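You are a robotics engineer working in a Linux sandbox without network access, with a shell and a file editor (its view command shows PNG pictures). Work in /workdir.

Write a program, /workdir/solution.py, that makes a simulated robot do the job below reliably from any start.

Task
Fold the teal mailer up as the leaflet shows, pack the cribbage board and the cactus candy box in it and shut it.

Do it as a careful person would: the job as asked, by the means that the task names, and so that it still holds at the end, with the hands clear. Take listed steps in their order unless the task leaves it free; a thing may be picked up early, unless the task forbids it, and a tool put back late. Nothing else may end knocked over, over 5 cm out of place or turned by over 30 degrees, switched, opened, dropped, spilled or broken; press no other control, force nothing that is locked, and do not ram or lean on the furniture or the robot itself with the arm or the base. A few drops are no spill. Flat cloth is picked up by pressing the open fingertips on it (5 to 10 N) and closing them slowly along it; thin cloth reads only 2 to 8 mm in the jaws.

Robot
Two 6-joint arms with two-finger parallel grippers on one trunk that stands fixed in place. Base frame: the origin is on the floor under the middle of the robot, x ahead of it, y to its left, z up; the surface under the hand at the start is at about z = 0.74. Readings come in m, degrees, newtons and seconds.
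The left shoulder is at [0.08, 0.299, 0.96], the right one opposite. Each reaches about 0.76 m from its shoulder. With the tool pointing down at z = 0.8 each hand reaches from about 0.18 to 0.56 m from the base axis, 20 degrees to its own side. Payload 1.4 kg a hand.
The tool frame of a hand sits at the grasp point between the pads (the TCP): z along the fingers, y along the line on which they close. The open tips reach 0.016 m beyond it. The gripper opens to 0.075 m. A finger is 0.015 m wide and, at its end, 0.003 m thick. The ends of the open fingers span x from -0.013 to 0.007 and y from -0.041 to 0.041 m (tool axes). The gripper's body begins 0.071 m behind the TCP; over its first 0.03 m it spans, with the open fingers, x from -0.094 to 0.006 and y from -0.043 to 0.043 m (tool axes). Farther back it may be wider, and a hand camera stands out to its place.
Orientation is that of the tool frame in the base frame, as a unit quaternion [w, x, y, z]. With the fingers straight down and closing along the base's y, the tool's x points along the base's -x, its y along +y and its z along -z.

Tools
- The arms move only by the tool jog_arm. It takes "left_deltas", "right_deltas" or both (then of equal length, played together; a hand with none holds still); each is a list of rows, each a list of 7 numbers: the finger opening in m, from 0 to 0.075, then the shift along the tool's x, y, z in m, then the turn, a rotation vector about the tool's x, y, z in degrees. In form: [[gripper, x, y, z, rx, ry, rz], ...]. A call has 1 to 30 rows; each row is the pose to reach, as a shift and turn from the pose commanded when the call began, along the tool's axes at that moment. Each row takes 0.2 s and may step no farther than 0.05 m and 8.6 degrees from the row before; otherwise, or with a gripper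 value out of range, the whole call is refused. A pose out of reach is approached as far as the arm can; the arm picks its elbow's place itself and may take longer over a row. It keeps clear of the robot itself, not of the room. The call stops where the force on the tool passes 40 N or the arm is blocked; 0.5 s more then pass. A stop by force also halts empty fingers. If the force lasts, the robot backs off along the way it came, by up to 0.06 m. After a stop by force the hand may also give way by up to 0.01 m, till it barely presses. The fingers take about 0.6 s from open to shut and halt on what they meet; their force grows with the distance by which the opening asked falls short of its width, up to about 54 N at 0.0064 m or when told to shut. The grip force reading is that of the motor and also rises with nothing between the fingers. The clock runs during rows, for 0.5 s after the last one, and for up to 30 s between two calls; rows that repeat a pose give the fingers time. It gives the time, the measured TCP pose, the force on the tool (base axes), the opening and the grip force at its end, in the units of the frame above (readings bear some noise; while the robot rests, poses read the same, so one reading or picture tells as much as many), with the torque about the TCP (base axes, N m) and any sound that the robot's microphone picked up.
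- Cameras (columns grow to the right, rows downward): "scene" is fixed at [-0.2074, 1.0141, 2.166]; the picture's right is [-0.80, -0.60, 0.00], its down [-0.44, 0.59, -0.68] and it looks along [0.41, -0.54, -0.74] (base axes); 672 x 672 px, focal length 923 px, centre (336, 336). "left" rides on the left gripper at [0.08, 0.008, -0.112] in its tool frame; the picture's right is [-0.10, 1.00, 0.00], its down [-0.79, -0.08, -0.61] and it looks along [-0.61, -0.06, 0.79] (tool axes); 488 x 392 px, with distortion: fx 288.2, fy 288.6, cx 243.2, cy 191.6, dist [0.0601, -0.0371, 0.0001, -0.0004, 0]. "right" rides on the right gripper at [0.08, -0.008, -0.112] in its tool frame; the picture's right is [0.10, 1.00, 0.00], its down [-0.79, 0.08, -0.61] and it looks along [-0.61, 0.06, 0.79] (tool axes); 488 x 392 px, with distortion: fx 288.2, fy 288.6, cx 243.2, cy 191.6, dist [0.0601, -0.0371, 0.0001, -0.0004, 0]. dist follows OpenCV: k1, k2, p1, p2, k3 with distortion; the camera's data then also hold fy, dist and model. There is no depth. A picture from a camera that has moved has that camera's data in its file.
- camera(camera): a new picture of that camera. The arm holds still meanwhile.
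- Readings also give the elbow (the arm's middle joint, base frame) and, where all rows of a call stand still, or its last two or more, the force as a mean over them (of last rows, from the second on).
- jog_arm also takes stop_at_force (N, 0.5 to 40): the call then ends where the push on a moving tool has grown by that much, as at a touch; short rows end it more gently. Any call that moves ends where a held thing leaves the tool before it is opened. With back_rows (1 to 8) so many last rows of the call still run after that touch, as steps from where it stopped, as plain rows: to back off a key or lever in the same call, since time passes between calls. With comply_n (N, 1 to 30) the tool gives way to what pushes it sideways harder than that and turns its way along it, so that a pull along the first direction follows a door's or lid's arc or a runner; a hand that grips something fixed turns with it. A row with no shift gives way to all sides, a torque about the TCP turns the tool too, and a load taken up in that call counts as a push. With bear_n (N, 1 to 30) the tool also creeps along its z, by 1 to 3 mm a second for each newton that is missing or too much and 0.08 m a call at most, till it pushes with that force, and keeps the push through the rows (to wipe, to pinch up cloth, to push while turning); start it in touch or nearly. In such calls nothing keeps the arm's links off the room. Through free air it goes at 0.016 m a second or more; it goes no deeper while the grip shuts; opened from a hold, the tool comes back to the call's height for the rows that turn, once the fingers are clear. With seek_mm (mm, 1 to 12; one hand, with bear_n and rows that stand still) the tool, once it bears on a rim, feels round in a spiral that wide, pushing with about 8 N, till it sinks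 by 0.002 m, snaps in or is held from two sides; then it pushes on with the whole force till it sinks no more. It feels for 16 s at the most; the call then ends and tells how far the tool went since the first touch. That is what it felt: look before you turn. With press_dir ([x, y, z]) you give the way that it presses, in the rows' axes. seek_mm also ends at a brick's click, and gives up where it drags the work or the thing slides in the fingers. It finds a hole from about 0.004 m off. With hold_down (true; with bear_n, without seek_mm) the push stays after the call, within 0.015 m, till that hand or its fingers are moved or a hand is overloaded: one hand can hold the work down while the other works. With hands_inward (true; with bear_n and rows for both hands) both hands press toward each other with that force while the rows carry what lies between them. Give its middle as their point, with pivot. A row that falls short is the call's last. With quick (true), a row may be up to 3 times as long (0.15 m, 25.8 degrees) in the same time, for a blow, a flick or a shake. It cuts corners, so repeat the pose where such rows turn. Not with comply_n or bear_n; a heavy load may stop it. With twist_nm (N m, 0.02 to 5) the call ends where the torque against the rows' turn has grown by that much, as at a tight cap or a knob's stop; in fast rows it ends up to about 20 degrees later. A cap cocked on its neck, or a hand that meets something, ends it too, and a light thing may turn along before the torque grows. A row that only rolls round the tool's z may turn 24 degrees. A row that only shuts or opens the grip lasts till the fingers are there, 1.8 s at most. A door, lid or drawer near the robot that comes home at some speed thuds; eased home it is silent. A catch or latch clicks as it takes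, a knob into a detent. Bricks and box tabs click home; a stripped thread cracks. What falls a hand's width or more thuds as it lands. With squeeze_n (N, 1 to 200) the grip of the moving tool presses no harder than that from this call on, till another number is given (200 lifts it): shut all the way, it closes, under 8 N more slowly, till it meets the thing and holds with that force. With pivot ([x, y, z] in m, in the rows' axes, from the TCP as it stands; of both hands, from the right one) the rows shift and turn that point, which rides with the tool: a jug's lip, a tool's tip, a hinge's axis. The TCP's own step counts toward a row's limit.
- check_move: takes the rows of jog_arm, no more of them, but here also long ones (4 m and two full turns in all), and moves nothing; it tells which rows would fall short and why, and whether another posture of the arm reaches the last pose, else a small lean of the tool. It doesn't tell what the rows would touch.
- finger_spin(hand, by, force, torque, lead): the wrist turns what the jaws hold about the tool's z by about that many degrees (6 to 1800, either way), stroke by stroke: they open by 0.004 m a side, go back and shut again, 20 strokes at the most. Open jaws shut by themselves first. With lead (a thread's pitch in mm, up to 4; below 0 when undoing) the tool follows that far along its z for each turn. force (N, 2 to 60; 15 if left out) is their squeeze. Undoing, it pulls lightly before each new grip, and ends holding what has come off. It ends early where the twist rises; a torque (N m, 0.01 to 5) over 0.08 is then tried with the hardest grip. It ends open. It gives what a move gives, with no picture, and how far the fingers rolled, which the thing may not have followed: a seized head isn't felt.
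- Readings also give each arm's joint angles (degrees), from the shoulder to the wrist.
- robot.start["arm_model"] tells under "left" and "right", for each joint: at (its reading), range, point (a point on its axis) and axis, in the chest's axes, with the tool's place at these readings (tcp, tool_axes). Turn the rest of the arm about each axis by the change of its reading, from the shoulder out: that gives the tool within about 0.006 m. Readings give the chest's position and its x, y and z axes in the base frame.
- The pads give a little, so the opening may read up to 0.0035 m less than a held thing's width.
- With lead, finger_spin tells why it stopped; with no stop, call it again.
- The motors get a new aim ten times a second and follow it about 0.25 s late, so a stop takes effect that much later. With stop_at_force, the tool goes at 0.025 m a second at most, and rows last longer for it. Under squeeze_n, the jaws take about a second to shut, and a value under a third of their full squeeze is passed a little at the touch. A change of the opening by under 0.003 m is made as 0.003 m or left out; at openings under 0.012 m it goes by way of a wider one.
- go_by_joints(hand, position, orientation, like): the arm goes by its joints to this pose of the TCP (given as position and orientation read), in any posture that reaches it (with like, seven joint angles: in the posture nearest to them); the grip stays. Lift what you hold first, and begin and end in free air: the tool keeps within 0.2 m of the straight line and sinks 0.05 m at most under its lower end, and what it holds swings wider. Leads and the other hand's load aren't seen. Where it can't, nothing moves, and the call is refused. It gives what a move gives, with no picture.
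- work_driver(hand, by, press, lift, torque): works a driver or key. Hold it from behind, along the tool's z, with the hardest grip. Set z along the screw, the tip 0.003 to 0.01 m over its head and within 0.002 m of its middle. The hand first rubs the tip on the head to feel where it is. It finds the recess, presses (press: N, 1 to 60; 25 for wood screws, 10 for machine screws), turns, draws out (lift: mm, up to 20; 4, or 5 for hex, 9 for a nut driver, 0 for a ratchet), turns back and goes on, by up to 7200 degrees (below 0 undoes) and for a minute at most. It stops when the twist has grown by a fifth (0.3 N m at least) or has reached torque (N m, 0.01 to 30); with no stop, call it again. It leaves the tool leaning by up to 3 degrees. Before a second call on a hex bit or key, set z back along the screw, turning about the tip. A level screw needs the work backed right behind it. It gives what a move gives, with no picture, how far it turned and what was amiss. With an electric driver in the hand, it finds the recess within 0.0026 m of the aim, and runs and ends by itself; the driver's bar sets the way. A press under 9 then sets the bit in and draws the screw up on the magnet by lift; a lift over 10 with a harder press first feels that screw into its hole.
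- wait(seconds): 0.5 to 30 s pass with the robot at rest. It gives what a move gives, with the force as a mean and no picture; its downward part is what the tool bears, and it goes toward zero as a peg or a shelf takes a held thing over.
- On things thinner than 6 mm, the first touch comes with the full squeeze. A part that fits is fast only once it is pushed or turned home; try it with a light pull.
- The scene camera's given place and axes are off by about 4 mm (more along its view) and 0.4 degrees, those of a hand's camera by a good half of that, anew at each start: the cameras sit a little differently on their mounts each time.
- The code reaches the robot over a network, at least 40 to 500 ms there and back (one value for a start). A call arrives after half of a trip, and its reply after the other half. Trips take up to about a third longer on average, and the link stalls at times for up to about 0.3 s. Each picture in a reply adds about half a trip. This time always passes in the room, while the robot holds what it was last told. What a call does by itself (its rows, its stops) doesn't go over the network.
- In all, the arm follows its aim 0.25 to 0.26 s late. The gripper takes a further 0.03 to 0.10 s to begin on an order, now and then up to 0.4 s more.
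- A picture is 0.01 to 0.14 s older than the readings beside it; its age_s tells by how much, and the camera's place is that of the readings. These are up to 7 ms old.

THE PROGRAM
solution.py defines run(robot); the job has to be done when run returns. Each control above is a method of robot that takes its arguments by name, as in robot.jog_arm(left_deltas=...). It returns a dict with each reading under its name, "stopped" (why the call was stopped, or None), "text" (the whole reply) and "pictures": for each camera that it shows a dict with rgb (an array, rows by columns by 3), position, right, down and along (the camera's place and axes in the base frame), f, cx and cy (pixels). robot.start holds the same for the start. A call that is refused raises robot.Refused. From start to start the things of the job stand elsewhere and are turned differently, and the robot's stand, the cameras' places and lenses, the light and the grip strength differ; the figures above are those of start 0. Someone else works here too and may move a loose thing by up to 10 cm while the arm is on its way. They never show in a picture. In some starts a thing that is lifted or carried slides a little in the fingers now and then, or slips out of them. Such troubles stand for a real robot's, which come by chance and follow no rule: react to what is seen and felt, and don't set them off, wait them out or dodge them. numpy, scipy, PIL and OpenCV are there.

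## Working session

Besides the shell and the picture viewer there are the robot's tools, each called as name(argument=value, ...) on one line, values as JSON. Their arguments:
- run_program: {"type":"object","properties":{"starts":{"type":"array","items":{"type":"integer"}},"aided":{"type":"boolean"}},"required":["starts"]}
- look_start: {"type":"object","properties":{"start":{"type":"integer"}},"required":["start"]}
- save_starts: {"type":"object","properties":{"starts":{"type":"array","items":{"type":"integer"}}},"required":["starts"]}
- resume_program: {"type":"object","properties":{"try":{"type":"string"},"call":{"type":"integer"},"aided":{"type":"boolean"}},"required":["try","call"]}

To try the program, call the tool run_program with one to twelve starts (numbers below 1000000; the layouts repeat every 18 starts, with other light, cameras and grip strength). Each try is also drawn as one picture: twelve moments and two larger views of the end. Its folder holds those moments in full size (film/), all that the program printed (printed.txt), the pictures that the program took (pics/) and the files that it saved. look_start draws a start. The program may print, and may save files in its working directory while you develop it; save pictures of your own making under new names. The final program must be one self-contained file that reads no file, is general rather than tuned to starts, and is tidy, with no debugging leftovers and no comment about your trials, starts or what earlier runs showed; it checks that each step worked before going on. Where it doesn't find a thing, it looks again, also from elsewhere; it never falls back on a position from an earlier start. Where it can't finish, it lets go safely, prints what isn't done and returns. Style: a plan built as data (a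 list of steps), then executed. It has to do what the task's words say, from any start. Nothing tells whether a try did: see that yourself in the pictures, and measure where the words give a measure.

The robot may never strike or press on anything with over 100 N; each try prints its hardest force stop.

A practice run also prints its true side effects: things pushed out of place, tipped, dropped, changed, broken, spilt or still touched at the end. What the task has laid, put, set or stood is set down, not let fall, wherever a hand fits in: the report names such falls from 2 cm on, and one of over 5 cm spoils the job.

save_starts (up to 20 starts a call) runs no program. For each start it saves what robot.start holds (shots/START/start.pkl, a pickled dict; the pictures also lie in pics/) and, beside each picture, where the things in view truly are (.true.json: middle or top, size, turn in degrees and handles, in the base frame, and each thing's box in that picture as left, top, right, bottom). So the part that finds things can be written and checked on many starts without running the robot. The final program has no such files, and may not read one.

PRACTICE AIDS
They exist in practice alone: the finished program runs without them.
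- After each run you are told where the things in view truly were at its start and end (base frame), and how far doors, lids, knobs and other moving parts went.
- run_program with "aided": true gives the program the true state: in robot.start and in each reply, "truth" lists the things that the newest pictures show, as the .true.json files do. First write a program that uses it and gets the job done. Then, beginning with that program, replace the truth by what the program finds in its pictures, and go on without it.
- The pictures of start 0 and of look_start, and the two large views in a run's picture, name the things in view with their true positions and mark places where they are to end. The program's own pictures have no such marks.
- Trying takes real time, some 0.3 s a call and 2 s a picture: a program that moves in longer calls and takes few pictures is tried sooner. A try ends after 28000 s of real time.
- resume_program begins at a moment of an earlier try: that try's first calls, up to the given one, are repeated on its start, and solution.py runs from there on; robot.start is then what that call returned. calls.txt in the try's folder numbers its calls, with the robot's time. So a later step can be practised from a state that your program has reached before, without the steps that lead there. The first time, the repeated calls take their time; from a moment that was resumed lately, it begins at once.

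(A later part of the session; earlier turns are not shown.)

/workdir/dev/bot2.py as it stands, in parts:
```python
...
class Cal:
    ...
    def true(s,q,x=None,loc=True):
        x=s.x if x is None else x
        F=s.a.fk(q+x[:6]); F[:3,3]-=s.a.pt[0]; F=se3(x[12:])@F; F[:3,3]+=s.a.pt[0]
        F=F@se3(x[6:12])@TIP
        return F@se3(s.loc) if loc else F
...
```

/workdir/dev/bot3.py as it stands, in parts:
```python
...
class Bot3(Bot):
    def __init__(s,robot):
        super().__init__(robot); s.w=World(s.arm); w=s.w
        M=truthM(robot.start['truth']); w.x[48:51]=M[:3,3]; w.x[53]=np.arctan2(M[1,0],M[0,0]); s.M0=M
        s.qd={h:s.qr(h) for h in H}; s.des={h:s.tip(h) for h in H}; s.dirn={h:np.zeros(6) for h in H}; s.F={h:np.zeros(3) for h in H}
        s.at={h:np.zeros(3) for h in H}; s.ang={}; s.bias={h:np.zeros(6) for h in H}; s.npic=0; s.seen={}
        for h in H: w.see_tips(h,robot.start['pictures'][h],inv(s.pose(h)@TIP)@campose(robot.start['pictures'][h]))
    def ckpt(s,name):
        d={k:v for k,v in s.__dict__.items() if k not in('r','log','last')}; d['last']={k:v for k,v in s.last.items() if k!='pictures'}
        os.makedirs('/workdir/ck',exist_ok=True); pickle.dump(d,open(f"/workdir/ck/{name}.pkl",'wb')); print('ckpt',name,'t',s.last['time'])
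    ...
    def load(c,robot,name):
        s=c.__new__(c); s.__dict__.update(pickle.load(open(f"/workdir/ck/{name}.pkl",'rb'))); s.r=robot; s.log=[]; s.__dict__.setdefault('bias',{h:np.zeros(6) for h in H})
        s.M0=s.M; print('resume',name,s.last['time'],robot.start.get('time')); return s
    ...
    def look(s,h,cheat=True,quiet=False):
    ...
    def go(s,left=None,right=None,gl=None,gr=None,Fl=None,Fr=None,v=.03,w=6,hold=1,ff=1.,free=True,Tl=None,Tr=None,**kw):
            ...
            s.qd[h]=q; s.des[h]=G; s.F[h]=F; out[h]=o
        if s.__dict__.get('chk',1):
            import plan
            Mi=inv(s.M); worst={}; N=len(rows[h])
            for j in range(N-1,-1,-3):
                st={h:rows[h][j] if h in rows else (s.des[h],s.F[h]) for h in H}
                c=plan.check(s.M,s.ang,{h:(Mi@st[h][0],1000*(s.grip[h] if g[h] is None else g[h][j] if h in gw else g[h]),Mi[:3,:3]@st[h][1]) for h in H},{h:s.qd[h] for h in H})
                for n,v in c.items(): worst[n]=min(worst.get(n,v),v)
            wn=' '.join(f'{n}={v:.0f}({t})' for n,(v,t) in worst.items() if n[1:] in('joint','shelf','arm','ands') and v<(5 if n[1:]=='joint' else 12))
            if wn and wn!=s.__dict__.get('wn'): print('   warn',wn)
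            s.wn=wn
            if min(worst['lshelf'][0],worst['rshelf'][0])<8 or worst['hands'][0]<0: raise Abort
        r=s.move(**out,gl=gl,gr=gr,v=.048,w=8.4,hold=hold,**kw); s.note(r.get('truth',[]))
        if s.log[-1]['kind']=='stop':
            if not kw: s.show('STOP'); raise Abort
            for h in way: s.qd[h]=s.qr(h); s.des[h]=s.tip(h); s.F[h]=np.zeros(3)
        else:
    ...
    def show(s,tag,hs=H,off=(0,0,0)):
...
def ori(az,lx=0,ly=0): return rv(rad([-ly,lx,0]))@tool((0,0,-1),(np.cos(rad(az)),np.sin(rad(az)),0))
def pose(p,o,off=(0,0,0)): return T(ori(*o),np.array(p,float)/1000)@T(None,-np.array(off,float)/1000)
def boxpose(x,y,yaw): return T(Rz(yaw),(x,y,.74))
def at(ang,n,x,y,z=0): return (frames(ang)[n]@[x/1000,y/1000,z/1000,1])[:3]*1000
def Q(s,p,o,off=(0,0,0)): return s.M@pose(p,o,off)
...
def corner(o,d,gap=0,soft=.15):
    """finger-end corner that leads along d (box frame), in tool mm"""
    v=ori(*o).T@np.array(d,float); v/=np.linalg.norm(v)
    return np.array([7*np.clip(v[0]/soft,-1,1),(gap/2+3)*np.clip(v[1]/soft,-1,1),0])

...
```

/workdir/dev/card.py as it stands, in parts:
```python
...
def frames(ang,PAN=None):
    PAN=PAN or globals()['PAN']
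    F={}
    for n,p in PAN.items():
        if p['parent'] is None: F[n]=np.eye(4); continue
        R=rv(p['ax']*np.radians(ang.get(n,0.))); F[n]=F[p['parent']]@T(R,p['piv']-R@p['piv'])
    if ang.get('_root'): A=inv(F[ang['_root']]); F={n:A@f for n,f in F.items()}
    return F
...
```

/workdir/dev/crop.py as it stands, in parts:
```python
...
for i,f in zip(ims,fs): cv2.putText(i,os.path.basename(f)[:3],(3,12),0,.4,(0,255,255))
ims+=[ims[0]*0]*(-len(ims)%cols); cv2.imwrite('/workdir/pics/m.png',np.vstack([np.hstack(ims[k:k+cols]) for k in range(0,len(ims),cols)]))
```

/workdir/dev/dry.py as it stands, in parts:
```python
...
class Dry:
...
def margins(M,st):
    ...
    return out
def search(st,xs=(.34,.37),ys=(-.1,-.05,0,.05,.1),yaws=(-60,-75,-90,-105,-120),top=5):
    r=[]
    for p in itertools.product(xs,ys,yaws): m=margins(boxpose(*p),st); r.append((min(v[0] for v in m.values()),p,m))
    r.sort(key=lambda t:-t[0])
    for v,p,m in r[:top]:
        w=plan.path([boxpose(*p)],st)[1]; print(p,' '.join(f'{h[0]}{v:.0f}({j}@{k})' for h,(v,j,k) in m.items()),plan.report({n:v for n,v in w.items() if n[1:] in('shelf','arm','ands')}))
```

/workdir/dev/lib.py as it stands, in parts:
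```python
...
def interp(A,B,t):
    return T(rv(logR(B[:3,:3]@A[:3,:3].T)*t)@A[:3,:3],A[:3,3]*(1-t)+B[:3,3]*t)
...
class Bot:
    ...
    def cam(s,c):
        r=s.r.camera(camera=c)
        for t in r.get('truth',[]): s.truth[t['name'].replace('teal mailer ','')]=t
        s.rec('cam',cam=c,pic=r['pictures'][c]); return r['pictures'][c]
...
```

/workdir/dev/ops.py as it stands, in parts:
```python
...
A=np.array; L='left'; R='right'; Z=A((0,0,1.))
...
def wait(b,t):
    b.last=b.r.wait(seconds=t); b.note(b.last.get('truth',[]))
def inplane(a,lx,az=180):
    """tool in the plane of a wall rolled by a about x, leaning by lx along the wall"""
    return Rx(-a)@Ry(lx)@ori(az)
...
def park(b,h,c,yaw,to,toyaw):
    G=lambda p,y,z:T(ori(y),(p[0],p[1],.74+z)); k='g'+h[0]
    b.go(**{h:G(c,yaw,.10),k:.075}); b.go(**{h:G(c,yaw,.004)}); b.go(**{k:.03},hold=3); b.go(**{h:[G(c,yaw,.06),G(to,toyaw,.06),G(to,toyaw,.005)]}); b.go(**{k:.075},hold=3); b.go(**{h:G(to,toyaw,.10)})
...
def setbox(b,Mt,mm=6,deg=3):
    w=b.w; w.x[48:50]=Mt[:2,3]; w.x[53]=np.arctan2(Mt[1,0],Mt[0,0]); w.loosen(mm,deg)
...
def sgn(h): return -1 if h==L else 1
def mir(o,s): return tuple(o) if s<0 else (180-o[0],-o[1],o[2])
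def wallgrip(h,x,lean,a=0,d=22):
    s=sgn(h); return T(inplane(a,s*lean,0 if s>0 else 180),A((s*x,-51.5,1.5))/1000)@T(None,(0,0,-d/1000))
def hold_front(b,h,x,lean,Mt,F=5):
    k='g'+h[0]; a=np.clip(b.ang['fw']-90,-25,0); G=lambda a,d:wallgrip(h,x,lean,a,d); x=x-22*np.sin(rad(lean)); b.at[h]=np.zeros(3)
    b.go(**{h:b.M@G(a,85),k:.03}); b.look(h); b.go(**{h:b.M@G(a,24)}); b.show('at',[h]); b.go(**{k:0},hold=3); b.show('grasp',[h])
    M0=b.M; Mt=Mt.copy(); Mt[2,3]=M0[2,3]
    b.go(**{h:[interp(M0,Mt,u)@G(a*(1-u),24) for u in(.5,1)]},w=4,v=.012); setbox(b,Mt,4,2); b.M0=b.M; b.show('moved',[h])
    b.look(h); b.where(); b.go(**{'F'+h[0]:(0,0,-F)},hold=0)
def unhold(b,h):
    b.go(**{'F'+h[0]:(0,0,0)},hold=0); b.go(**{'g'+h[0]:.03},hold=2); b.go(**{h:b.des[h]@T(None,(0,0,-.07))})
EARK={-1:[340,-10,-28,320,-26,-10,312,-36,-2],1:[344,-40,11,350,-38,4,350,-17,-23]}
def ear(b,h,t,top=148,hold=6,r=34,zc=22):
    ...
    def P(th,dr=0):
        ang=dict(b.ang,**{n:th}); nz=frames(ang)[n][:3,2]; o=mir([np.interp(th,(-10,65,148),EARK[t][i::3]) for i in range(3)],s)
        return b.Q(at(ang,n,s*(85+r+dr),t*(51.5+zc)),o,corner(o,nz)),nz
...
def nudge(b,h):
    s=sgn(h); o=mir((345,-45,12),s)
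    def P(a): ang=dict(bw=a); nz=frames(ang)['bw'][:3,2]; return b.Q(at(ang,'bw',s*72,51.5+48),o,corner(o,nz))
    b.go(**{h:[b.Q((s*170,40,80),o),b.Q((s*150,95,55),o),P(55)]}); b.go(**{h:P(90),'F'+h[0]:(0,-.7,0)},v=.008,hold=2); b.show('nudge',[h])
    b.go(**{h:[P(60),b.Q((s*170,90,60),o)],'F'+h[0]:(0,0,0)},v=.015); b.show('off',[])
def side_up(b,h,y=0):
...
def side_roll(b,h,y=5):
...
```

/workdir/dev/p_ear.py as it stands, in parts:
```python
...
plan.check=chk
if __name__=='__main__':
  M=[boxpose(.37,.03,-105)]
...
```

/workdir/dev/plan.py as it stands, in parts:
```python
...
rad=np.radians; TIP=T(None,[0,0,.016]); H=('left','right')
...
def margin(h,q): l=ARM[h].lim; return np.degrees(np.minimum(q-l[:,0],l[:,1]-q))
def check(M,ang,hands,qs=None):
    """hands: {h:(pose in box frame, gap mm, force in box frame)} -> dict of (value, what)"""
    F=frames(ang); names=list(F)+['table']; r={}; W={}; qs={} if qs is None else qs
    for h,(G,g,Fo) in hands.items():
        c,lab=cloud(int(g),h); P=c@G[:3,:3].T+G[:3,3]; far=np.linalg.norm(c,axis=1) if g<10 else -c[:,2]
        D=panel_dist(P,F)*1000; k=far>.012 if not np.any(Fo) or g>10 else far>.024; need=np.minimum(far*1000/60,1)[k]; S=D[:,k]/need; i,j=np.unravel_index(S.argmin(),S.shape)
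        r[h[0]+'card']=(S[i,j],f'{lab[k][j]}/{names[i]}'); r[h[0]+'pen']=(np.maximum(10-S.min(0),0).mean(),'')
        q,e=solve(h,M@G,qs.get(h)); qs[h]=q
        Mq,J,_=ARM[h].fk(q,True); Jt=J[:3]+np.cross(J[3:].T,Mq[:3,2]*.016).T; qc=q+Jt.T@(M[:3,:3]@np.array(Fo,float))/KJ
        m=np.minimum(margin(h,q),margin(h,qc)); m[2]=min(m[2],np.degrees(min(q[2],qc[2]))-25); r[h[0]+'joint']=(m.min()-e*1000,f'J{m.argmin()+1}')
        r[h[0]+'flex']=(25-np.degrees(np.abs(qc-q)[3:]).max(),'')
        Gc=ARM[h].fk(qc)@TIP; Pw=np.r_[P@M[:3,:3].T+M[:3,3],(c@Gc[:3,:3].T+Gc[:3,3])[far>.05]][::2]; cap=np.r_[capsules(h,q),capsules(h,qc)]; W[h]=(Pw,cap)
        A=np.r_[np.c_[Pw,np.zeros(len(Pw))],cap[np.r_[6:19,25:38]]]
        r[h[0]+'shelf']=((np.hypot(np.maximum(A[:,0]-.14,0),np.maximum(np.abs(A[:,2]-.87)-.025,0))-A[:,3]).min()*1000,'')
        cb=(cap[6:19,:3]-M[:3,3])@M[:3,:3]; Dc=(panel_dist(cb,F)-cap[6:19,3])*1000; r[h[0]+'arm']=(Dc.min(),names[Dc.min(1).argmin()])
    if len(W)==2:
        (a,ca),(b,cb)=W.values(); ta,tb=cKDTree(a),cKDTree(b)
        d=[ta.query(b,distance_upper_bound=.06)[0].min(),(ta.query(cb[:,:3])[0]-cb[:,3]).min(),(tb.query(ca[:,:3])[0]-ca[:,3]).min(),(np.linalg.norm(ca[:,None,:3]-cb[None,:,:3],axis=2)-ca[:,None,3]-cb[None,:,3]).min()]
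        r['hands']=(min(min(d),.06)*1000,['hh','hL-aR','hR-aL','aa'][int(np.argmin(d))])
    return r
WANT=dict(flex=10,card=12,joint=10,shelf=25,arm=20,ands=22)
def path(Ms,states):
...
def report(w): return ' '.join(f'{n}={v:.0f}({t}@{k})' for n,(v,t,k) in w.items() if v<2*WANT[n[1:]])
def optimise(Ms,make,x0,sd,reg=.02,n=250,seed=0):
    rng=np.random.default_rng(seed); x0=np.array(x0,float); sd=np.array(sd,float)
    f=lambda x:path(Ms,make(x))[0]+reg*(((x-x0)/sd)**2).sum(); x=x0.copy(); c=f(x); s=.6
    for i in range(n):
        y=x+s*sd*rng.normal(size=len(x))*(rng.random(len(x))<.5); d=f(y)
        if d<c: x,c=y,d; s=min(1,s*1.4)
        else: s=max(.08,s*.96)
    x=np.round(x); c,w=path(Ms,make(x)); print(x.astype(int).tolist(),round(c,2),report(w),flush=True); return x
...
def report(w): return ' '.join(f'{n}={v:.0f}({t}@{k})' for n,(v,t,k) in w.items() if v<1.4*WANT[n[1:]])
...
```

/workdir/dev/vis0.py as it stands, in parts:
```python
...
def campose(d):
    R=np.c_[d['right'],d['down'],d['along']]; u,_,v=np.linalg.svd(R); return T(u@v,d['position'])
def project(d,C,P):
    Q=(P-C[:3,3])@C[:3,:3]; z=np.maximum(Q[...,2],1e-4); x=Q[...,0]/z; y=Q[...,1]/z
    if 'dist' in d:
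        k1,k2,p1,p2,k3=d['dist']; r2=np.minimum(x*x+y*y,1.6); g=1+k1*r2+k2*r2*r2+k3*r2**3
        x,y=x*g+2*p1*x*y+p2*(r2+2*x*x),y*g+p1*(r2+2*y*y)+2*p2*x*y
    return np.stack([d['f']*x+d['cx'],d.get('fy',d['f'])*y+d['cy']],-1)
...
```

```bash
cd /workdir; python3 - <<'E'
s=open('dev/ops.py').read()
s=s.replace("""def wallgrip(h,x,lean,a=0,d=22):
    s=sgn(h); return T(inplane(a,s*lean,0 if s>0 else 180),A((s*x,-51.5,1.5))/1000)@T(None,(0,0,-d/1000))""",
"""def wallgrip(h,x,lean,a=0,d=0,z=32):
    s=sgn(h); return T(inplane(a,s*lean,0 if s>0 else 180),at(dict(fw=90+a),'fw',s*x,-51.5-z,1.5)/1000)@T(None,(0,0,-d/1000))""")
s=s.replace("; x=x-22*np.sin(rad(lean))","").replace("G(a,85)","G(a,65)").replace("G(a,24)","G(a,0)").replace("G(a*(1-u),24)","G(a*(1-u),0)")
open('dev/ops.py','w').write(s)
E
cat > dev/t1.py <<'E'
from dry import *
for x,l in((48,35),(42,42)):
  b=Dry(dict(fw=90,bw=81,rfe=90,rbe=90,lfe=90,lbe=90),left=wallgrip(L,x,l)); side_up(b,R); side_roll(b,R)
  for p in((.35,-.08,-90),(.35,0,-90),(.36,-.04,-105),(.36,-.04,-75)): print(p,plan.report(plan.path([boxpose(*p)],b.st)[1]))
  b=Dry(dict(fw=90,bw=81,lfe=90,lbe=90),left=wallgrip(L,x,l)); ear(b,R,1); ear(b,R,-1); print('ears',plan.report(plan.path([boxpose(.35,-.08,-90)],b.st)[1]))
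E
cd dev; OMP_NUM_THREADS=1 python3 t1.py
```

```text
(0.35, -0.08, -90) lcard=-0(f-0/fw@1) rcard=1(f+1/rfe@24) rarm=17(tf@23) hands=24(aa@17)
(0.35, 0, -90) lcard=-0(f-0/fw@1) rcard=1(f+1/rfe@24) rarm=23(tf@23) hands=15(aa@17)
(0.36, -0.04, -105) lcard=-0(f-0/fw@1) rcard=1(f+1/rfe@24) rshelf=26(@0) hands=17(aa@17)
(0.36, -0.04, -75) lcard=-0(f-0/fw@1) rcard=1(f+1/rfe@24) rjoint=2(J4@0) rarm=14(tf@19)
ears lcard=-0(f-0/fw@0) rcard=-4(f-0/rbe@2) rjoint=4(J3@16) rshelf=17(@16) rarm=12(rlw@25) hands=20(hh@10)
(0.35, -0.08, -90) lcard=-0(f-0/fw@1) rcard=1(f+1/rfe@24) rarm=17(tf@23)
(0.35, 0, -90) lcard=-0(f-0/fw@1) rcard=1(f+1/rfe@24) rarm=23(tf@23)
(0.36, -0.04, -105) lcard=-0(f-0/fw@1) rcard=1(f+1/rfe@24) rshelf=26(@0) hands=30(hL-aR@17)
(0.36, -0.04, -75) lcard=-0(f-0/fw@1) rcard=1(f+1/rfe@24) rjoint=2(J4@0) rarm=14(tf@19)
ears lcard=-0(f-0/fw@0) rcard=-4(f-0/rbe@2) rjoint=4(J3@16) rshelf=17(@16) rarm=12(rlw@25) hands=27(hh@10)
```

```bash
cd /workdir; cat > solution.py <<'E'
import sys; sys.path.insert(0,'/workdir/dev')
from ops import *
@guarded
def run(robot):
    b=Bot3.load(robot,'i'); Q=b.Q
    unhold(b,R); b.go(right=T(ori(270),(.30,-.16,.88)),left=Q((-150,-40,110),(180,-30,0)))
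    park(b,R,(.23,-.163),271,(.30,-.48),181)
    hold_front(b,L,46,38,boxpose(.35,-.06,-90))
    b.go(right=Q((200,0,130),(210,30,0)))
    ear(b,R,1); nudge(b,R); b.go(right=Q((190,-20,100),(200,30,-10))); ear(b,R,-1); b.look(R); b.ckpt('j'); print('CALL j')
    side_up(b,R); side_roll(b,R); b.cam('scene')
E
```

```text
(no output)
```

resume_program(try="050_start11", call=157, aided=true)

```text
start 11: the program ran to its end; ended at 311 s after 6 calls; force stops 0; side effects: none; picture: runs/052_start11/film.png
truly, at the start (base frame, m): teal mailer middle [0.408, 0.015, 0.741], turned -99.0 degrees; cribbage board middle [0.529, 0.264, 0.748], turned 51.0 degrees; teal mailer inside top [0.412, 0.014, 0.743], turned -99.0 degrees; cactus candy box middle [0.23, -0.163, 0.749], turned 91.0 degrees; teal mailer right front ear middle [0.31, -0.079, 0.741], turned to -0.0 degrees (shut 90.0, open 0.0); teal mailer right outer wall middle [0.389, -0.104, 0.741], turned to -0.0 degrees (shut 90.0, open 0.0); teal mailer right wall top middle [0.383, -0.138, 0.741], turned to -0.0 degrees (shut 90.0, open 0.0); teal mailer right inner wall middle [0.378, -0.172, 0.741], turned to -0.0 degrees (shut 90.0, open 0.0); teal mailer front wall middle [0.326, 0.028, 0.741], turned to 0.0 degrees (shut 90.0, open 0.0); teal mailer right back ear middle [0.471, -0.104, 0.741], turned to 0.0 degrees (shut 90.0, open 0.0); teal mailer back wall middle [0.49, 0.001, 0.741], turned to -0.0 degrees (shut 90.0, open 0.0); teal mailer left front ear middle [0.344, 0.134, 0.741], turned to -0.0 degrees (shut 90.0, open 0.0); teal mailer right lid wing middle [0.554, -0.11, 0.741], turned to 0.0 degrees (shut 90.0, open 0.0); teal mailer left outer wall middle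 [0.427, 0.133, 0.741], turned to -0.0 degrees (shut 90.0, open 0.0); teal mailer lid middle [0.57, -0.011, 0.741], turned to -0.0 degrees (shut 90.0, open 0.0); teal mailer left back ear middle [0.505, 0.108, 0.741], turned to 0.0 degrees (shut 90.0, open 0.0)
truly, at the end (base frame, m): teal mailer middle [0.353, 0.073, 0.741], turned -91.0 degrees; cribbage board middle [0.336, 0.454, 0.748], turned -1.0 degrees; teal mailer inside top [0.357, 0.073, 0.743], turned -91.0 degrees; cactus candy box middle [0.23, -0.163, 0.749], turned 91.0 degrees; teal mailer left front ear middle [0.323, 0.159, 0.774], turned to 89.6 degrees (shut 90.0, open 0.0); teal mailer left wall top middle [0.356, 0.228, 0.742], turned to 1.1 degrees (shut 90.0, open 0.0); teal mailer left inner wall middle [0.356, 0.262, 0.744], turned to 1.0 degrees (shut 90.0, open 0.0); teal mailer left outer wall middle [0.355, 0.193, 0.742], turned to 0.4 degrees (shut 90.0, open 0.0); teal mailer left back ear middle [0.397, 0.159, 0.778], turned to 85.2 degrees (shut 90.0, open 0.0); teal mailer left lid wing middle [0.449, 0.172, 0.846], turned to 1.2 degrees (shut 90.0, open 0.0); teal mailer right inner wall middle [0.351, -0.116, 0.743], turned to 0.7 degrees (shut 90.0, open 0.0); teal mailer right wall top middle [0.351, -0.082, 0.742], turned to 0.7 degrees (shut 90.0, open 0.0); teal mailer front wall middle [0.299, 0.074, 0.773], turned to 84.0 degrees (shut 90.0, open 0.0); teal mailer right outer wall middle [0.352, -0.047, 0.742], turned to 0.3 degrees (shut 90.0, open 0.0); teal mailer lid middle [0.448, 0.072, 0.846], turned to 0.0 degrees (shut 90.0, open 0.0); teal mailer back wall middle [0.417, 0.072, 0.771], turned to 67.9 degrees (shut 90.0, open 0.0)
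truly, parts that move: teal mailer right front ear turns from 90 (shut) to 0 (open) degrees: -0 at the start, -1.2 to -0 on the way, -1.2 at the end; teal mailer right outer wall turns from 90 (shut) to 0 (open) degrees: -0 at the start, -0 to 0.3 on the way, 0.3 at the end; teal mailer right wall top turns from 90 (shut) to 0 (open) degrees: -0 at the start, -0 to 0.7 on the way, 0.7 at the end; teal mailer right inner wall turns from 90 (shut) to 0 (open) degrees: -0 at the start, -0 to 0.7 on the way, 0.7 at the end; teal mailer front wall turns from 90 (shut) to 0 (open) degrees: 0 at the start, 0 to 89.7 on the way, 84 at the end; teal mailer right back ear turns from 90 (shut) to 0 (open) degrees: 0 at the start, -1.1 to 0 on the way, -1.1 at the end; teal mailer back wall turns from 90 (shut) to 0 (open) degrees: -0 at the start, -0 to 67.9 on the way, 67.9 at the end; teal mailer left front ear turns from 90 (shut) to 0 (open) degrees: -0 at the start, -0 to 89.6 on the way, 89.6 at the end
resume i 298.4 298.8
   ! {'right hand out of reach, approached as far as the arm can': "row 2 (row 2: the arm would meet the robot's body; short by 0.014 m and 0.0 degrees)"}
STOP |l[-150.3 -40.9 107.0] e[-0.3 -0.9 -3.0] F[-1 1 -0] |r[240.7 -125.3 64.8] e[1.9 -2.9 60.9] F[-0 -1 1] g74.8/0 |M[2 -1 1] -1 t0 fw=84 lbe=85 lfe=90 liw=1 llw=1 lwt=1 rfe=-1
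ABORT
```

```bash
cd /workdir; cat > solution.py <<'E'
import sys; sys.path.insert(0,'/workdir/dev')
from ops import *
@guarded
def run(robot):
    b=Bot3.load(robot,'i'); Q=b.Q
    unhold(b,R); b.go(right=T(ori(270),(.33,-.25,.90)),left=Q((-150,-40,110),(180,-30,0)))
    hold_front(b,L,46,38,boxpose(.36,-.05,-90))
    b.go(right=Q((200,0,130),(210,30,0)))
    ear(b,R,1); nudge(b,R); b.go(right=Q((190,-20,100),(200,30,-10))); ear(b,R,-1); b.look(R); b.ckpt('j')
    side_up(b,R); side_roll(b,R); b.cam('scene')
E
```

```text
(no output)
```

resume_program(try="050_start11", call=157, aided=true)

```text
start 11: the program ran to its end; ended at 328 s after 15 calls; force stops 0; side effects: prize box front is still touched; picture: runs/053_start11/film.png
truly, at the start (base frame, m): teal mailer middle [0.408, 0.015, 0.741], turned -99.0 degrees; cribbage board middle [0.529, 0.264, 0.748], turned 51.0 degrees; teal mailer inside top [0.412, 0.014, 0.743], turned -99.0 degrees; cactus candy box middle [0.23, -0.163, 0.749], turned 91.0 degrees; teal mailer right front ear middle [0.31, -0.079, 0.741], turned to -0.0 degrees (shut 90.0, open 0.0); teal mailer right outer wall middle [0.389, -0.104, 0.741], turned to -0.0 degrees (shut 90.0, open 0.0); teal mailer right wall top middle [0.383, -0.138, 0.741], turned to -0.0 degrees (shut 90.0, open 0.0); teal mailer right inner wall middle [0.378, -0.172, 0.741], turned to -0.0 degrees (shut 90.0, open 0.0); teal mailer front wall middle [0.326, 0.028, 0.741], turned to 0.0 degrees (shut 90.0, open 0.0); teal mailer right back ear middle [0.471, -0.104, 0.741], turned to 0.0 degrees (shut 90.0, open 0.0); teal mailer back wall middle [0.49, 0.001, 0.741], turned to -0.0 degrees (shut 90.0, open 0.0);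 teal mailer left front ear middle [0.344, 0.134, 0.741], turned to -0.0 degrees (shut 90.0, open 0.0); teal mailer right lid wing middle [0.554, -0.11, 0.741], turned to 0.0 degrees (shut 90.0, open 0.0); teal mailer left outer wall middle [0.427, 0.133, 0.741], turned to -0.0 degrees (shut 90.0, open 0.0); teal mailer lid middle [0.57, -0.011, 0.741], turned to -0.0 degrees (shut 90.0, open 0.0); teal mailer left back ear middle [0.505, 0.108, 0.741], turned to 0.0 degrees (shut 90.0, open 0.0)
truly, at the end (base frame, m): teal mailer middle [0.361, -0.05, 0.742], turned -90.0 degrees; cribbage board middle [0.336, 0.454, 0.748], turned -1.0 degrees; cactus candy box middle [0.23, -0.163, 0.749], turned 91.0 degrees; teal mailer left front ear middle [0.331, 0.035, 0.772], turned to 89.6 degrees (shut 90.0, open 0.0); teal mailer front wall middle [0.309, -0.05, 0.774], turned to 89.9 degrees (shut 90.0, open 0.0); teal mailer right back ear middle [0.424, -0.157, 0.769], turned to -1.1 degrees (shut 90.0, open 0.0); teal mailer right lid wing middle [0.455, -0.149, 0.846], turned to 1.0 degrees (shut 90.0, open 0.0); teal mailer left outer wall middle [0.36, 0.07, 0.742], turned to 0.3 degrees (shut 90.0, open 0.0); teal mailer left back ear middle [0.402, 0.037, 0.778], turned to 85.2 degrees (shut 90.0, open 0.0); teal mailer right wall top middle [0.361, -0.205, 0.743], turned to 0.7 degrees (shut 90.0, open 0.0); teal mailer right inner wall middle [0.362, -0.239, 0.744], turned to 0.7 degrees (shut 90.0, open 0.0); teal mailer right outer wall middle [0.361, -0.17, 0.742], turned to 0.7 degrees (shut 90.0, open 0.0); teal mailer back wall middle [0.424, -0.05, 0.771], turned to 68.4 degrees (shut 90.0, open 0.0); teal mailer right front ear middle [0.309, -0.158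, 0.772], turned to -1.2 degrees (shut 90.0, open 0.0); teal mailer left inner wall middle [0.36, 0.139, 0.744], turned to 0.9 degrees (shut 90.0, open 0.0); teal mailer left lid wing middle [0.453, 0.051, 0.846], turned to 1.2 degrees (shut 90.0, open 0.0)
truly, parts that move: teal mailer right front ear turns from 90 (shut) to 0 (open) degrees: -0 at the start, -1.2 to -0 on the way, -1.2 at the end; teal mailer right outer wall turns from 90 (shut) to 0 (open) degrees: -0 at the start, -0 to 0.7 on the way, 0.7 at the end; teal mailer right wall top turns from 90 (shut) to 0 (open) degrees: -0 at the start, -0 to 0.7 on the way, 0.7 at the end; teal mailer right inner wall turns from 90 (shut) to 0 (open) degrees: -0 at the start, -0 to 0.7 on the way, 0.7 at the end; teal mailer front wall turns from 90 (shut) to 0 (open) degrees: 0 at the start, 0 to 90.5 on the way, 89.9 at the end; teal mailer right back ear turns from 90 (shut) to 0 (open) degrees: 0 at the start, -1.1 to 0 on the way, -1.1 at the end; teal mailer back wall turns from 90 (shut) to 0 (open) degrees: -0 at the start, -0 to 68.4 on the way, 68.4 at the end; teal mailer left front ear turns from 90 (shut) to 0 (open) degrees: -0 at the start, -0 to 89.6 on the way, 89.6 at the end
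resume i 298.4 298.8
  look25 l 197/265 chi12 [-1.8 1.7 -0.4] 
at |l[-44.9 -57.4 32.4] e[1.1 -2.5 -0.9] F[0 -0 1] g30.0/0 bw=68 fw=84 lbe=85 lfe=90 liw=1 llw=1 lwt=1 rbe=-1 rfe=-1
grasp |l[-45.2 -57.2 31.2] e[0.8 -2.3 -2.2] F[-1 -1 1] g2.2/53 |M[2 -2 2] 0 t0 bw=68 fw=84 lbe=85 lfe=90 liw=1 llw=1 lwt=1 rbe=-1 rfe=-1
moved |l[-46.0 -49.6 38.1] e[-0.0 1.9 4.7] F[-1 -0 0] g2.2/54 |M[0 3 5] -0 t4 bw=68 fw=86 lbe=85 lfe=90 liw=1 llw=1 lwt=1 rfe=-1 rlw=1
  look26 l 120/208 chi15 [-0.2 -1.6 -1.4] 
  box est [361.5 -50.6 739.9] -90.3 true [0.363, -0.05, 0.745] -90.0
  look27 r 137/165 chi2 [3.1 0.4 -0.4] 
   ! {'the right forearm leant on something, up to 13 N': '', 'stopped in row 3 (right hand)': 'the arm was blocked; the commanded pose is now the measured one'}
STOP |l[-45.3 -53.3 31.2] e[0.1 0.3 -1.0] F[-0 -0 1] g2.2/53 |r[154.6 82.0 47.7] e[34.0 5.9 35.2] F[0 0 0] bw=68 fw=90 lbe=85 lfe=90 liw=1 llw=1 rbe=-1 rfe=-1 rlw=1
ABORT
```

```bash
cd /workdir; cat dev/vis0.py; cat > dev/top.py <<'E'
import numpy as np, cv2, pickle, sys
from vis0 import *
def top(d,z=.74,s=400):
    X,Y=np.meshgrid(np.linspace(1.0,0,s),np.linspace(.7,-.8,int(s*1.5)),indexing='ij')
    uv=project(d,campose(d),np.c_[X.ravel(),Y.ravel(),np.full(X.size,z)]).reshape(*X.shape,2).astype(np.float32)
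    im=cv2.remap(d['rgb'],uv[...,0],uv[...,1],cv2.INTER_LINEAR)
    for x in np.arange(.1,1,.1):
        for y in np.arange(-.7,.7,.1): cv2.circle(im,(int((.7-y)*s),int((1-x)*s)),2 if abs(x-.5)<.01 or abs(y)<.01 else 1,(255,0,0),-1)
    return im
if __name__=='__main__':
    ims=[]
    for k in map(int,sys.argv[1:]):
        im=top(pickle.load(open(f'/workdir/shots/{k}/start.pkl','rb'))['pictures']['scene']); cv2.putText(im,str(k),(5,25),0,.9,(255,255,0),2); ims.append(im)
    cv2.imwrite('/workdir/pics/m.png',np.vstack([np.hstack(ims[i:i+3]) for i in range(0,len(ims),3)])[...,::-1])
E
cd dev; python3 top.py 11 2 8 17 16 3 0 1 10; python3 -c "
import json;print([ (t['name']) for t in json.load(open('/workdir/shots/2/pics/000_scene.true.json'))][:30])" 2>&1 | cut -c1-700
```

```text
import numpy as np, json, cv2
from kin import *
def load(path):
    d=json.load(open(path+'.json')); d['rgb']=cv2.imread(path+'.png')[:,:,::-1].copy(); return d
def campose(d):
    R=np.c_[d['right'],d['down'],d['along']]; u,_,v=np.linalg.svd(R); return T(u@v,d['position'])
def project(d,C,P):
    Q=(P-C[:3,3])@C[:3,:3]; z=np.maximum(Q[...,2],1e-4); x=Q[...,0]/z; y=Q[...,1]/z
    if 'dist' in d:
        k1,k2,p1,p2,k3=d['dist']; r2=np.minimum(x*x+y*y,1.6); g=1+k1*r2+k2*r2*r2+k3*r2**3
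        x,y=x*g+2*p1*x*y+p2*(r2+2*x*x),y*g+p1*(r2+2*y*y)+2*p2*x*y
    return np.stack([d['f']*x+d['cx'],d.get('fy',d['f'])*y+d['cy']],-1)
def rect(d,C,M,x0,x1,y0,y1,s,z=0.003):
    X,Y=np.meshgrid(np.arange(x0,x1,s),np.arange(y1,y0,-s))
    P=np.stack([X,Y,np.full_like(X,z)],-1)@M[:3,:3].T+M[:3,3]
    uv=project(d,C,P).astype(np.float32)-0.5
    return cv2.remap(d['rgb'],uv[...,0],uv[...,1],cv2.INTER_CUBIC)
Traceback (most recent call last):
  File "<string>", line 2, in <module>
    import json;print([ (t['name']) for t in json.load(open('/workdir/shots/2/pics/000_scene.true.json'))][:30])
                         ~^^^^^^^^
TypeError: string indices must be integers, not 'str'
```

View /workdir/pics/m.png

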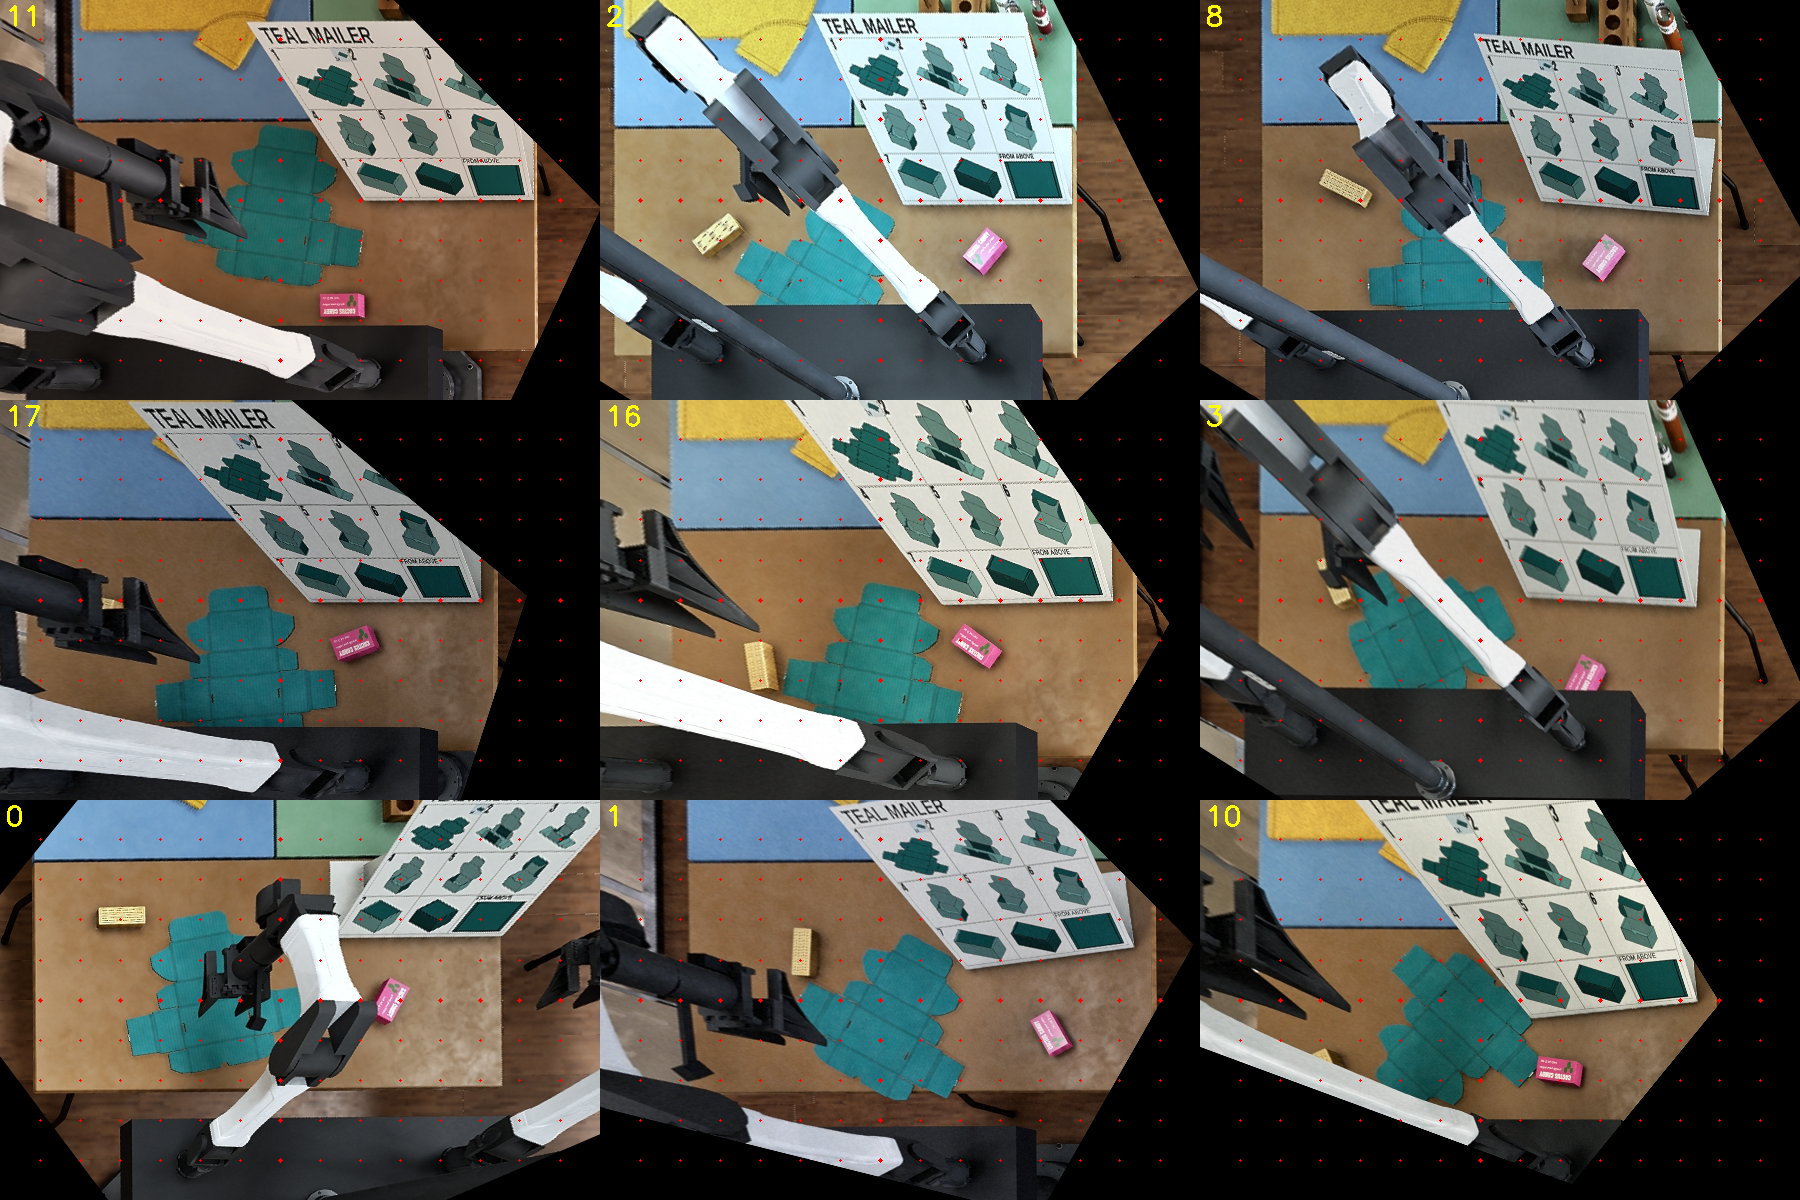

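```bash
cd /workdir; python3 - <<'E'
s=open('dev/plan.py').read()
s=s.replace("        cb=(cap[6:19,:3]","        r[h[0]+'stand']=((stand_dist(A[:,:3])-A[:,3]).min()*1000,'')\n        cb=(cap[6:19,:3]")
s=s.replace("def check(M,","""def stand_dist(P,x0=.475,y0=-.04):
    u=np.array([np.sin(rad(35)),np.cos(rad(35))]); v=P[:,[0,2]]-[x0,.74]; d=np.c_[v@[-u[1],u[0]],v@u-.36,P[:,1]-y0]
    return np.linalg.norm(np.maximum(d,0),axis=1)+np.minimum(d.max(1),0)
def check(M,""")
s=s.replace("arm=20,ands=22","arm=20,ands=22,stand=20")
open('dev/plan.py','w').write(s)
s=open('dev/dry.py').read()
s=s[:s.index('def search')]+'''def search(st,xs=(.34,.37),ys=(-.1,-.05,0,.05,.1),yaws=(-60,-75,-90,-105,-120),top=5,keep=14):
    r=[]
    for p in itertools.product(xs,ys,yaws): m=margins(boxpose(*p),st); r.append((min(v[0] for v in m.values()),p,m))
    r=[t for t in r if t[0]>5]; o=[]
    for v,p,m in r:
        w=plan.path([boxpose(*p)],st[::1 if len(r)<keep else 2])[1]; w={n:v for n,v in w.items() if n[1:] in('shelf','arm','ands','stand')}
        o.append((min(v,*[x[0] for n,x in w.items() if n[1:]!='arm']),p,' '.join(f'{h[0]}{v:.0f}({j}@{k})' for h,(v,j,k) in m.items()),plan.report(w)))
    for t in sorted(o,reverse=True)[:top]: print(*t[1:])
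'''
open('dev/dry.py','w').write(s)
E
cat > dev/t1.py <<'E'
from dry import *
if os.fork()==0:
  b=Dry(dict(fw=90,bw=81,rfe=90,rbe=90,lfe=90,lbe=90),left=wallgrip(L,46,38)); side_up(b,R); side_roll(b,R); print('side'); search(b.st,xs=(.34,),ys=(-.05,0,.05,.1,.15),yaws=(-75,-90,-105,-120)); sys.stdout.flush(); os._exit(0)
for t in(1,-1):
  b=Dry(dict(fw=90,bw=81,lfe=90,lbe=90),left=wallgrip(L,46,38)); ear(b,R,t); print('ear',t); search(b.st,xs=(.34,),ys=(-.1,-.05,0,.05,.1,.15),yaws=(-75,-90,-105,-120,-135))
os.wait()
E
cd dev; sed -i '1a import sys' t1.py; time OMP_NUM_THREADS=1 python3 t1.py
```

```text
side
(0.34, 0.1, -90) l44(J5@1) r36(J5@0) rshelf=31(@13)
(0.34, 0.15, -90) l29(J6@1) r32(J3@17) rshelf=31(@13) hands=28(hL-aR@9)
(0.34, -0.05, -90) l55(J3@0) r27(J4@0) rshelf=31(@13) rarm=20(tf@12) hands=31(aa@9)
(0.34, 0.05, -90) l48(J5@1) r36(J5@3) rshelf=31(@13) hands=26(aa@9)
(0.34, 0, -90) l52(J5@1) r36(J5@6) rshelf=31(@13) rarm=24(tf@12) hands=26(aa@9)
ear 1
(0.34, -0.1, -105) l47(J3@0) r8(J6@10) rarm=27(rlw@7) hands=23(hh@10)
(0.34, 0, -90) l59(J5@0) r8(J6@10) rstand=-15(@1) rarm=24(rlw@7) hands=23(hh@10)
(0.34, -0.05, -90) l55(J3@0) r16(J6@10) rstand=-19(@1) hands=24(hh@10)
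(0.34, -0.1, -90) l51(J3@0) r18(J4@0) rstand=-20(@1) hands=24(hh@10)
(0.34, 0.15, -75) l55(J5@0) r8(J6@10) rstand=-53(@0) rarm=24(rlw@7) hands=23(hh@10)
ear -1
(0.34, 0, -75) l62(J3@0) r37(J6@1) rshelf=25(@0) rarm=14(rlw@10)
(0.34, 0.05, -75) l65(J3@0) r27(J6@0) rshelf=25(@0) rarm=5(rlw@10)
(0.34, -0.1, -75) l52(J3@0) r48(J4@14) rshelf=25(@0)
(0.34, -0.05, -75) l57(J3@0) r49(J3@10) rshelf=25(@0) rarm=24(rlw@10)
(0.34, 0.1, -75) l60(J5@0) r19(J6@0) rshelf=25(@0) rarm=5(rlw@10)
real	0m5.568s
user	0m9.522s
sys	0m0.267s
```

```bash
cd /workdir; cat > dev/t1.py <<'E'
from dry import *
import sys, ops
_c=plan.check
def chk(M,ang,hands,qs=None):
    r=_c(M,ang,hands,qs); r.pop('lcard'); r.pop('lpen'); return r
plan.check=chk
def mk(K):
    st=[]; s=1
    for th,up in((-20,60),(-20,0),(20,0),(60,0),(105,0),(148,0)):
        ang=dict(fw=90,bw=75,lfe=90,lbe=90,rbe=th); nz=frames(ang)['rbe'][:3,2]; o=mir([np.interp(th,(-10,65,148),K[i::3]) for i in range(3)],s)
        G=pose(at(ang,'rbe',119,73.5),o,corner(o,nz))@T(None,(0,0,-up/1000)); ang['rbe']=max(th,0)
        st.append((ang,dict(left=(wallgrip(L,46,38),3,(0,0,-5)),right=(G,0,nz*1.5))))
    return st
for ps in([(.34,-.05,-105),(.34,0,-120)],[(.34,-.05,-90),(.34,.03,-105)]):
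  if os.fork()==0:
    for p in ps:
        for K in(EARK[1],[252,-55,3,274,-52,-4,350,-23,-23]): print(p,end=' '); plan.optimise([boxpose(*p)],mk,K,[25,12,12]*3,.02,220)
    sys.stdout.flush(); os._exit(0)
os.wait(); os.wait()
E
cd dev; time OMP_NUM_THREADS=1 python3 t1.py
```

```text
(0.34, -0.05, -90) [343, -38, 0, 349, -43, 6, 338, -16, -24] 0.36 rcard=9(f-0/rbe@1) rstand=13(@1) hands=21(hh@5)
(0.34, -0.05, -105) [329, -36, 14, 328, -45, 3, 335, -18, -25] 0.02 rcard=10(f-0/rbe@2) rjoint=13(J6@5) rstand=25(@1) hands=23(hh@5)
(0.34, -0.05, -90) [232, -55, -4, 270, -57, -3, 351, -25, -26] 0.01 rcard=12(f+0/rbe@1) rstand=18(@1)
(0.34, -0.05, -105) [250, -54, 3, 280, -52, -7, 339, -26, -24] 0.0 rcard=13(f+0/rbe@2) rjoint=11(J6@5)
(0.34, 0.03, -105) [304, -44, 7, 339, -40, 8, 308, -15, -35] 0.0 rcard=11(rail/rfe@5)
(0.34, 0, -120) [300, -48, -2, 326, -42, 10, 310, -32, -35] 0.1 rcard=9(rail/rfe@5) rjoint=9(J6@4) rshelf=22(@5)
(0.34, 0.03, -105) [250, -56, 2, 277, -58, -6, 325, -25, -29] 0.0 rcard=12(rail/rlw@4) rjoint=11(J6@5)
(0.34, 0, -120) [253, -58, 6, 283, -58, 0, 312, -33, -33] 0.03 rcard=11(rail/rfe@5) rjoint=10(J6@5) rshelf=23(@5)
real	1m29.777s
user	2m51.639s
sys	0m5.607s
```

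```bash
cd /workdir; python3 - <<'E'
s=open('dev/ops.py').read()
s=s.replace("1:[344,-40,11,350,-38,4,350,-17,-23]","1:[250,-54,3,280,-52,-7,339,-26,-24]").replace("o=mir((345,-45,12),s)","o=mir((255,-58,8),s)")
s=s.replace("def unhold","""def carry(b,h,Mt,F=5):
    M0=b.M; Mt=Mt.copy(); Mt[2,3]=M0[2,3]; G=inv(M0)@b.des[h]; k='F'+h[0]
    b.go(**{k:(0,0,0)},hold=0); b.go(**{h:[interp(M0,Mt,u)@G for u in(.5,1)]},w=4,v=.015); setbox(b,Mt,3,1.5); b.M0=b.M; b.go(**{k:(0,0,-F)},hold=0); b.show('carried',[h])
def unhold""")
open('dev/ops.py','w').write(s)
s=open('dev/bot3.py').read()
s=s.replace("in('joint','shelf','arm','ands') and","in('joint','shelf','arm','ands','stand') and")
open('dev/bot3.py','w').write(s)
E
cat > solution.py <<'E'
import sys; sys.path.insert(0,'/workdir/dev')
from ops import *
@guarded
def run(robot):
    b=Bot3.load(robot,'i'); Q=b.Q
    unhold(b,R); b.go(right=T(ori(270),(.33,-.30,.90)),left=Q((-150,-40,110),(180,-30,0)))
    hold_front(b,L,46,38,boxpose(.35,-.04,-98))
    ear(b,R,1); nudge(b,R); b.go(right=Q((230,-20,100),(230,30,-10))); carry(b,L,boxpose(.36,-.03,-78)); ear(b,R,-1); b.go(right=Q((230,0,100),(270,40,0)))
    carry(b,L,boxpose(.35,.07,-90)); b.look(R); b.cam('scene'); b.ckpt('j')
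    side_up(b,R); side_roll(b,R); b.cam('scene')
E
```

```text
(no output)
```

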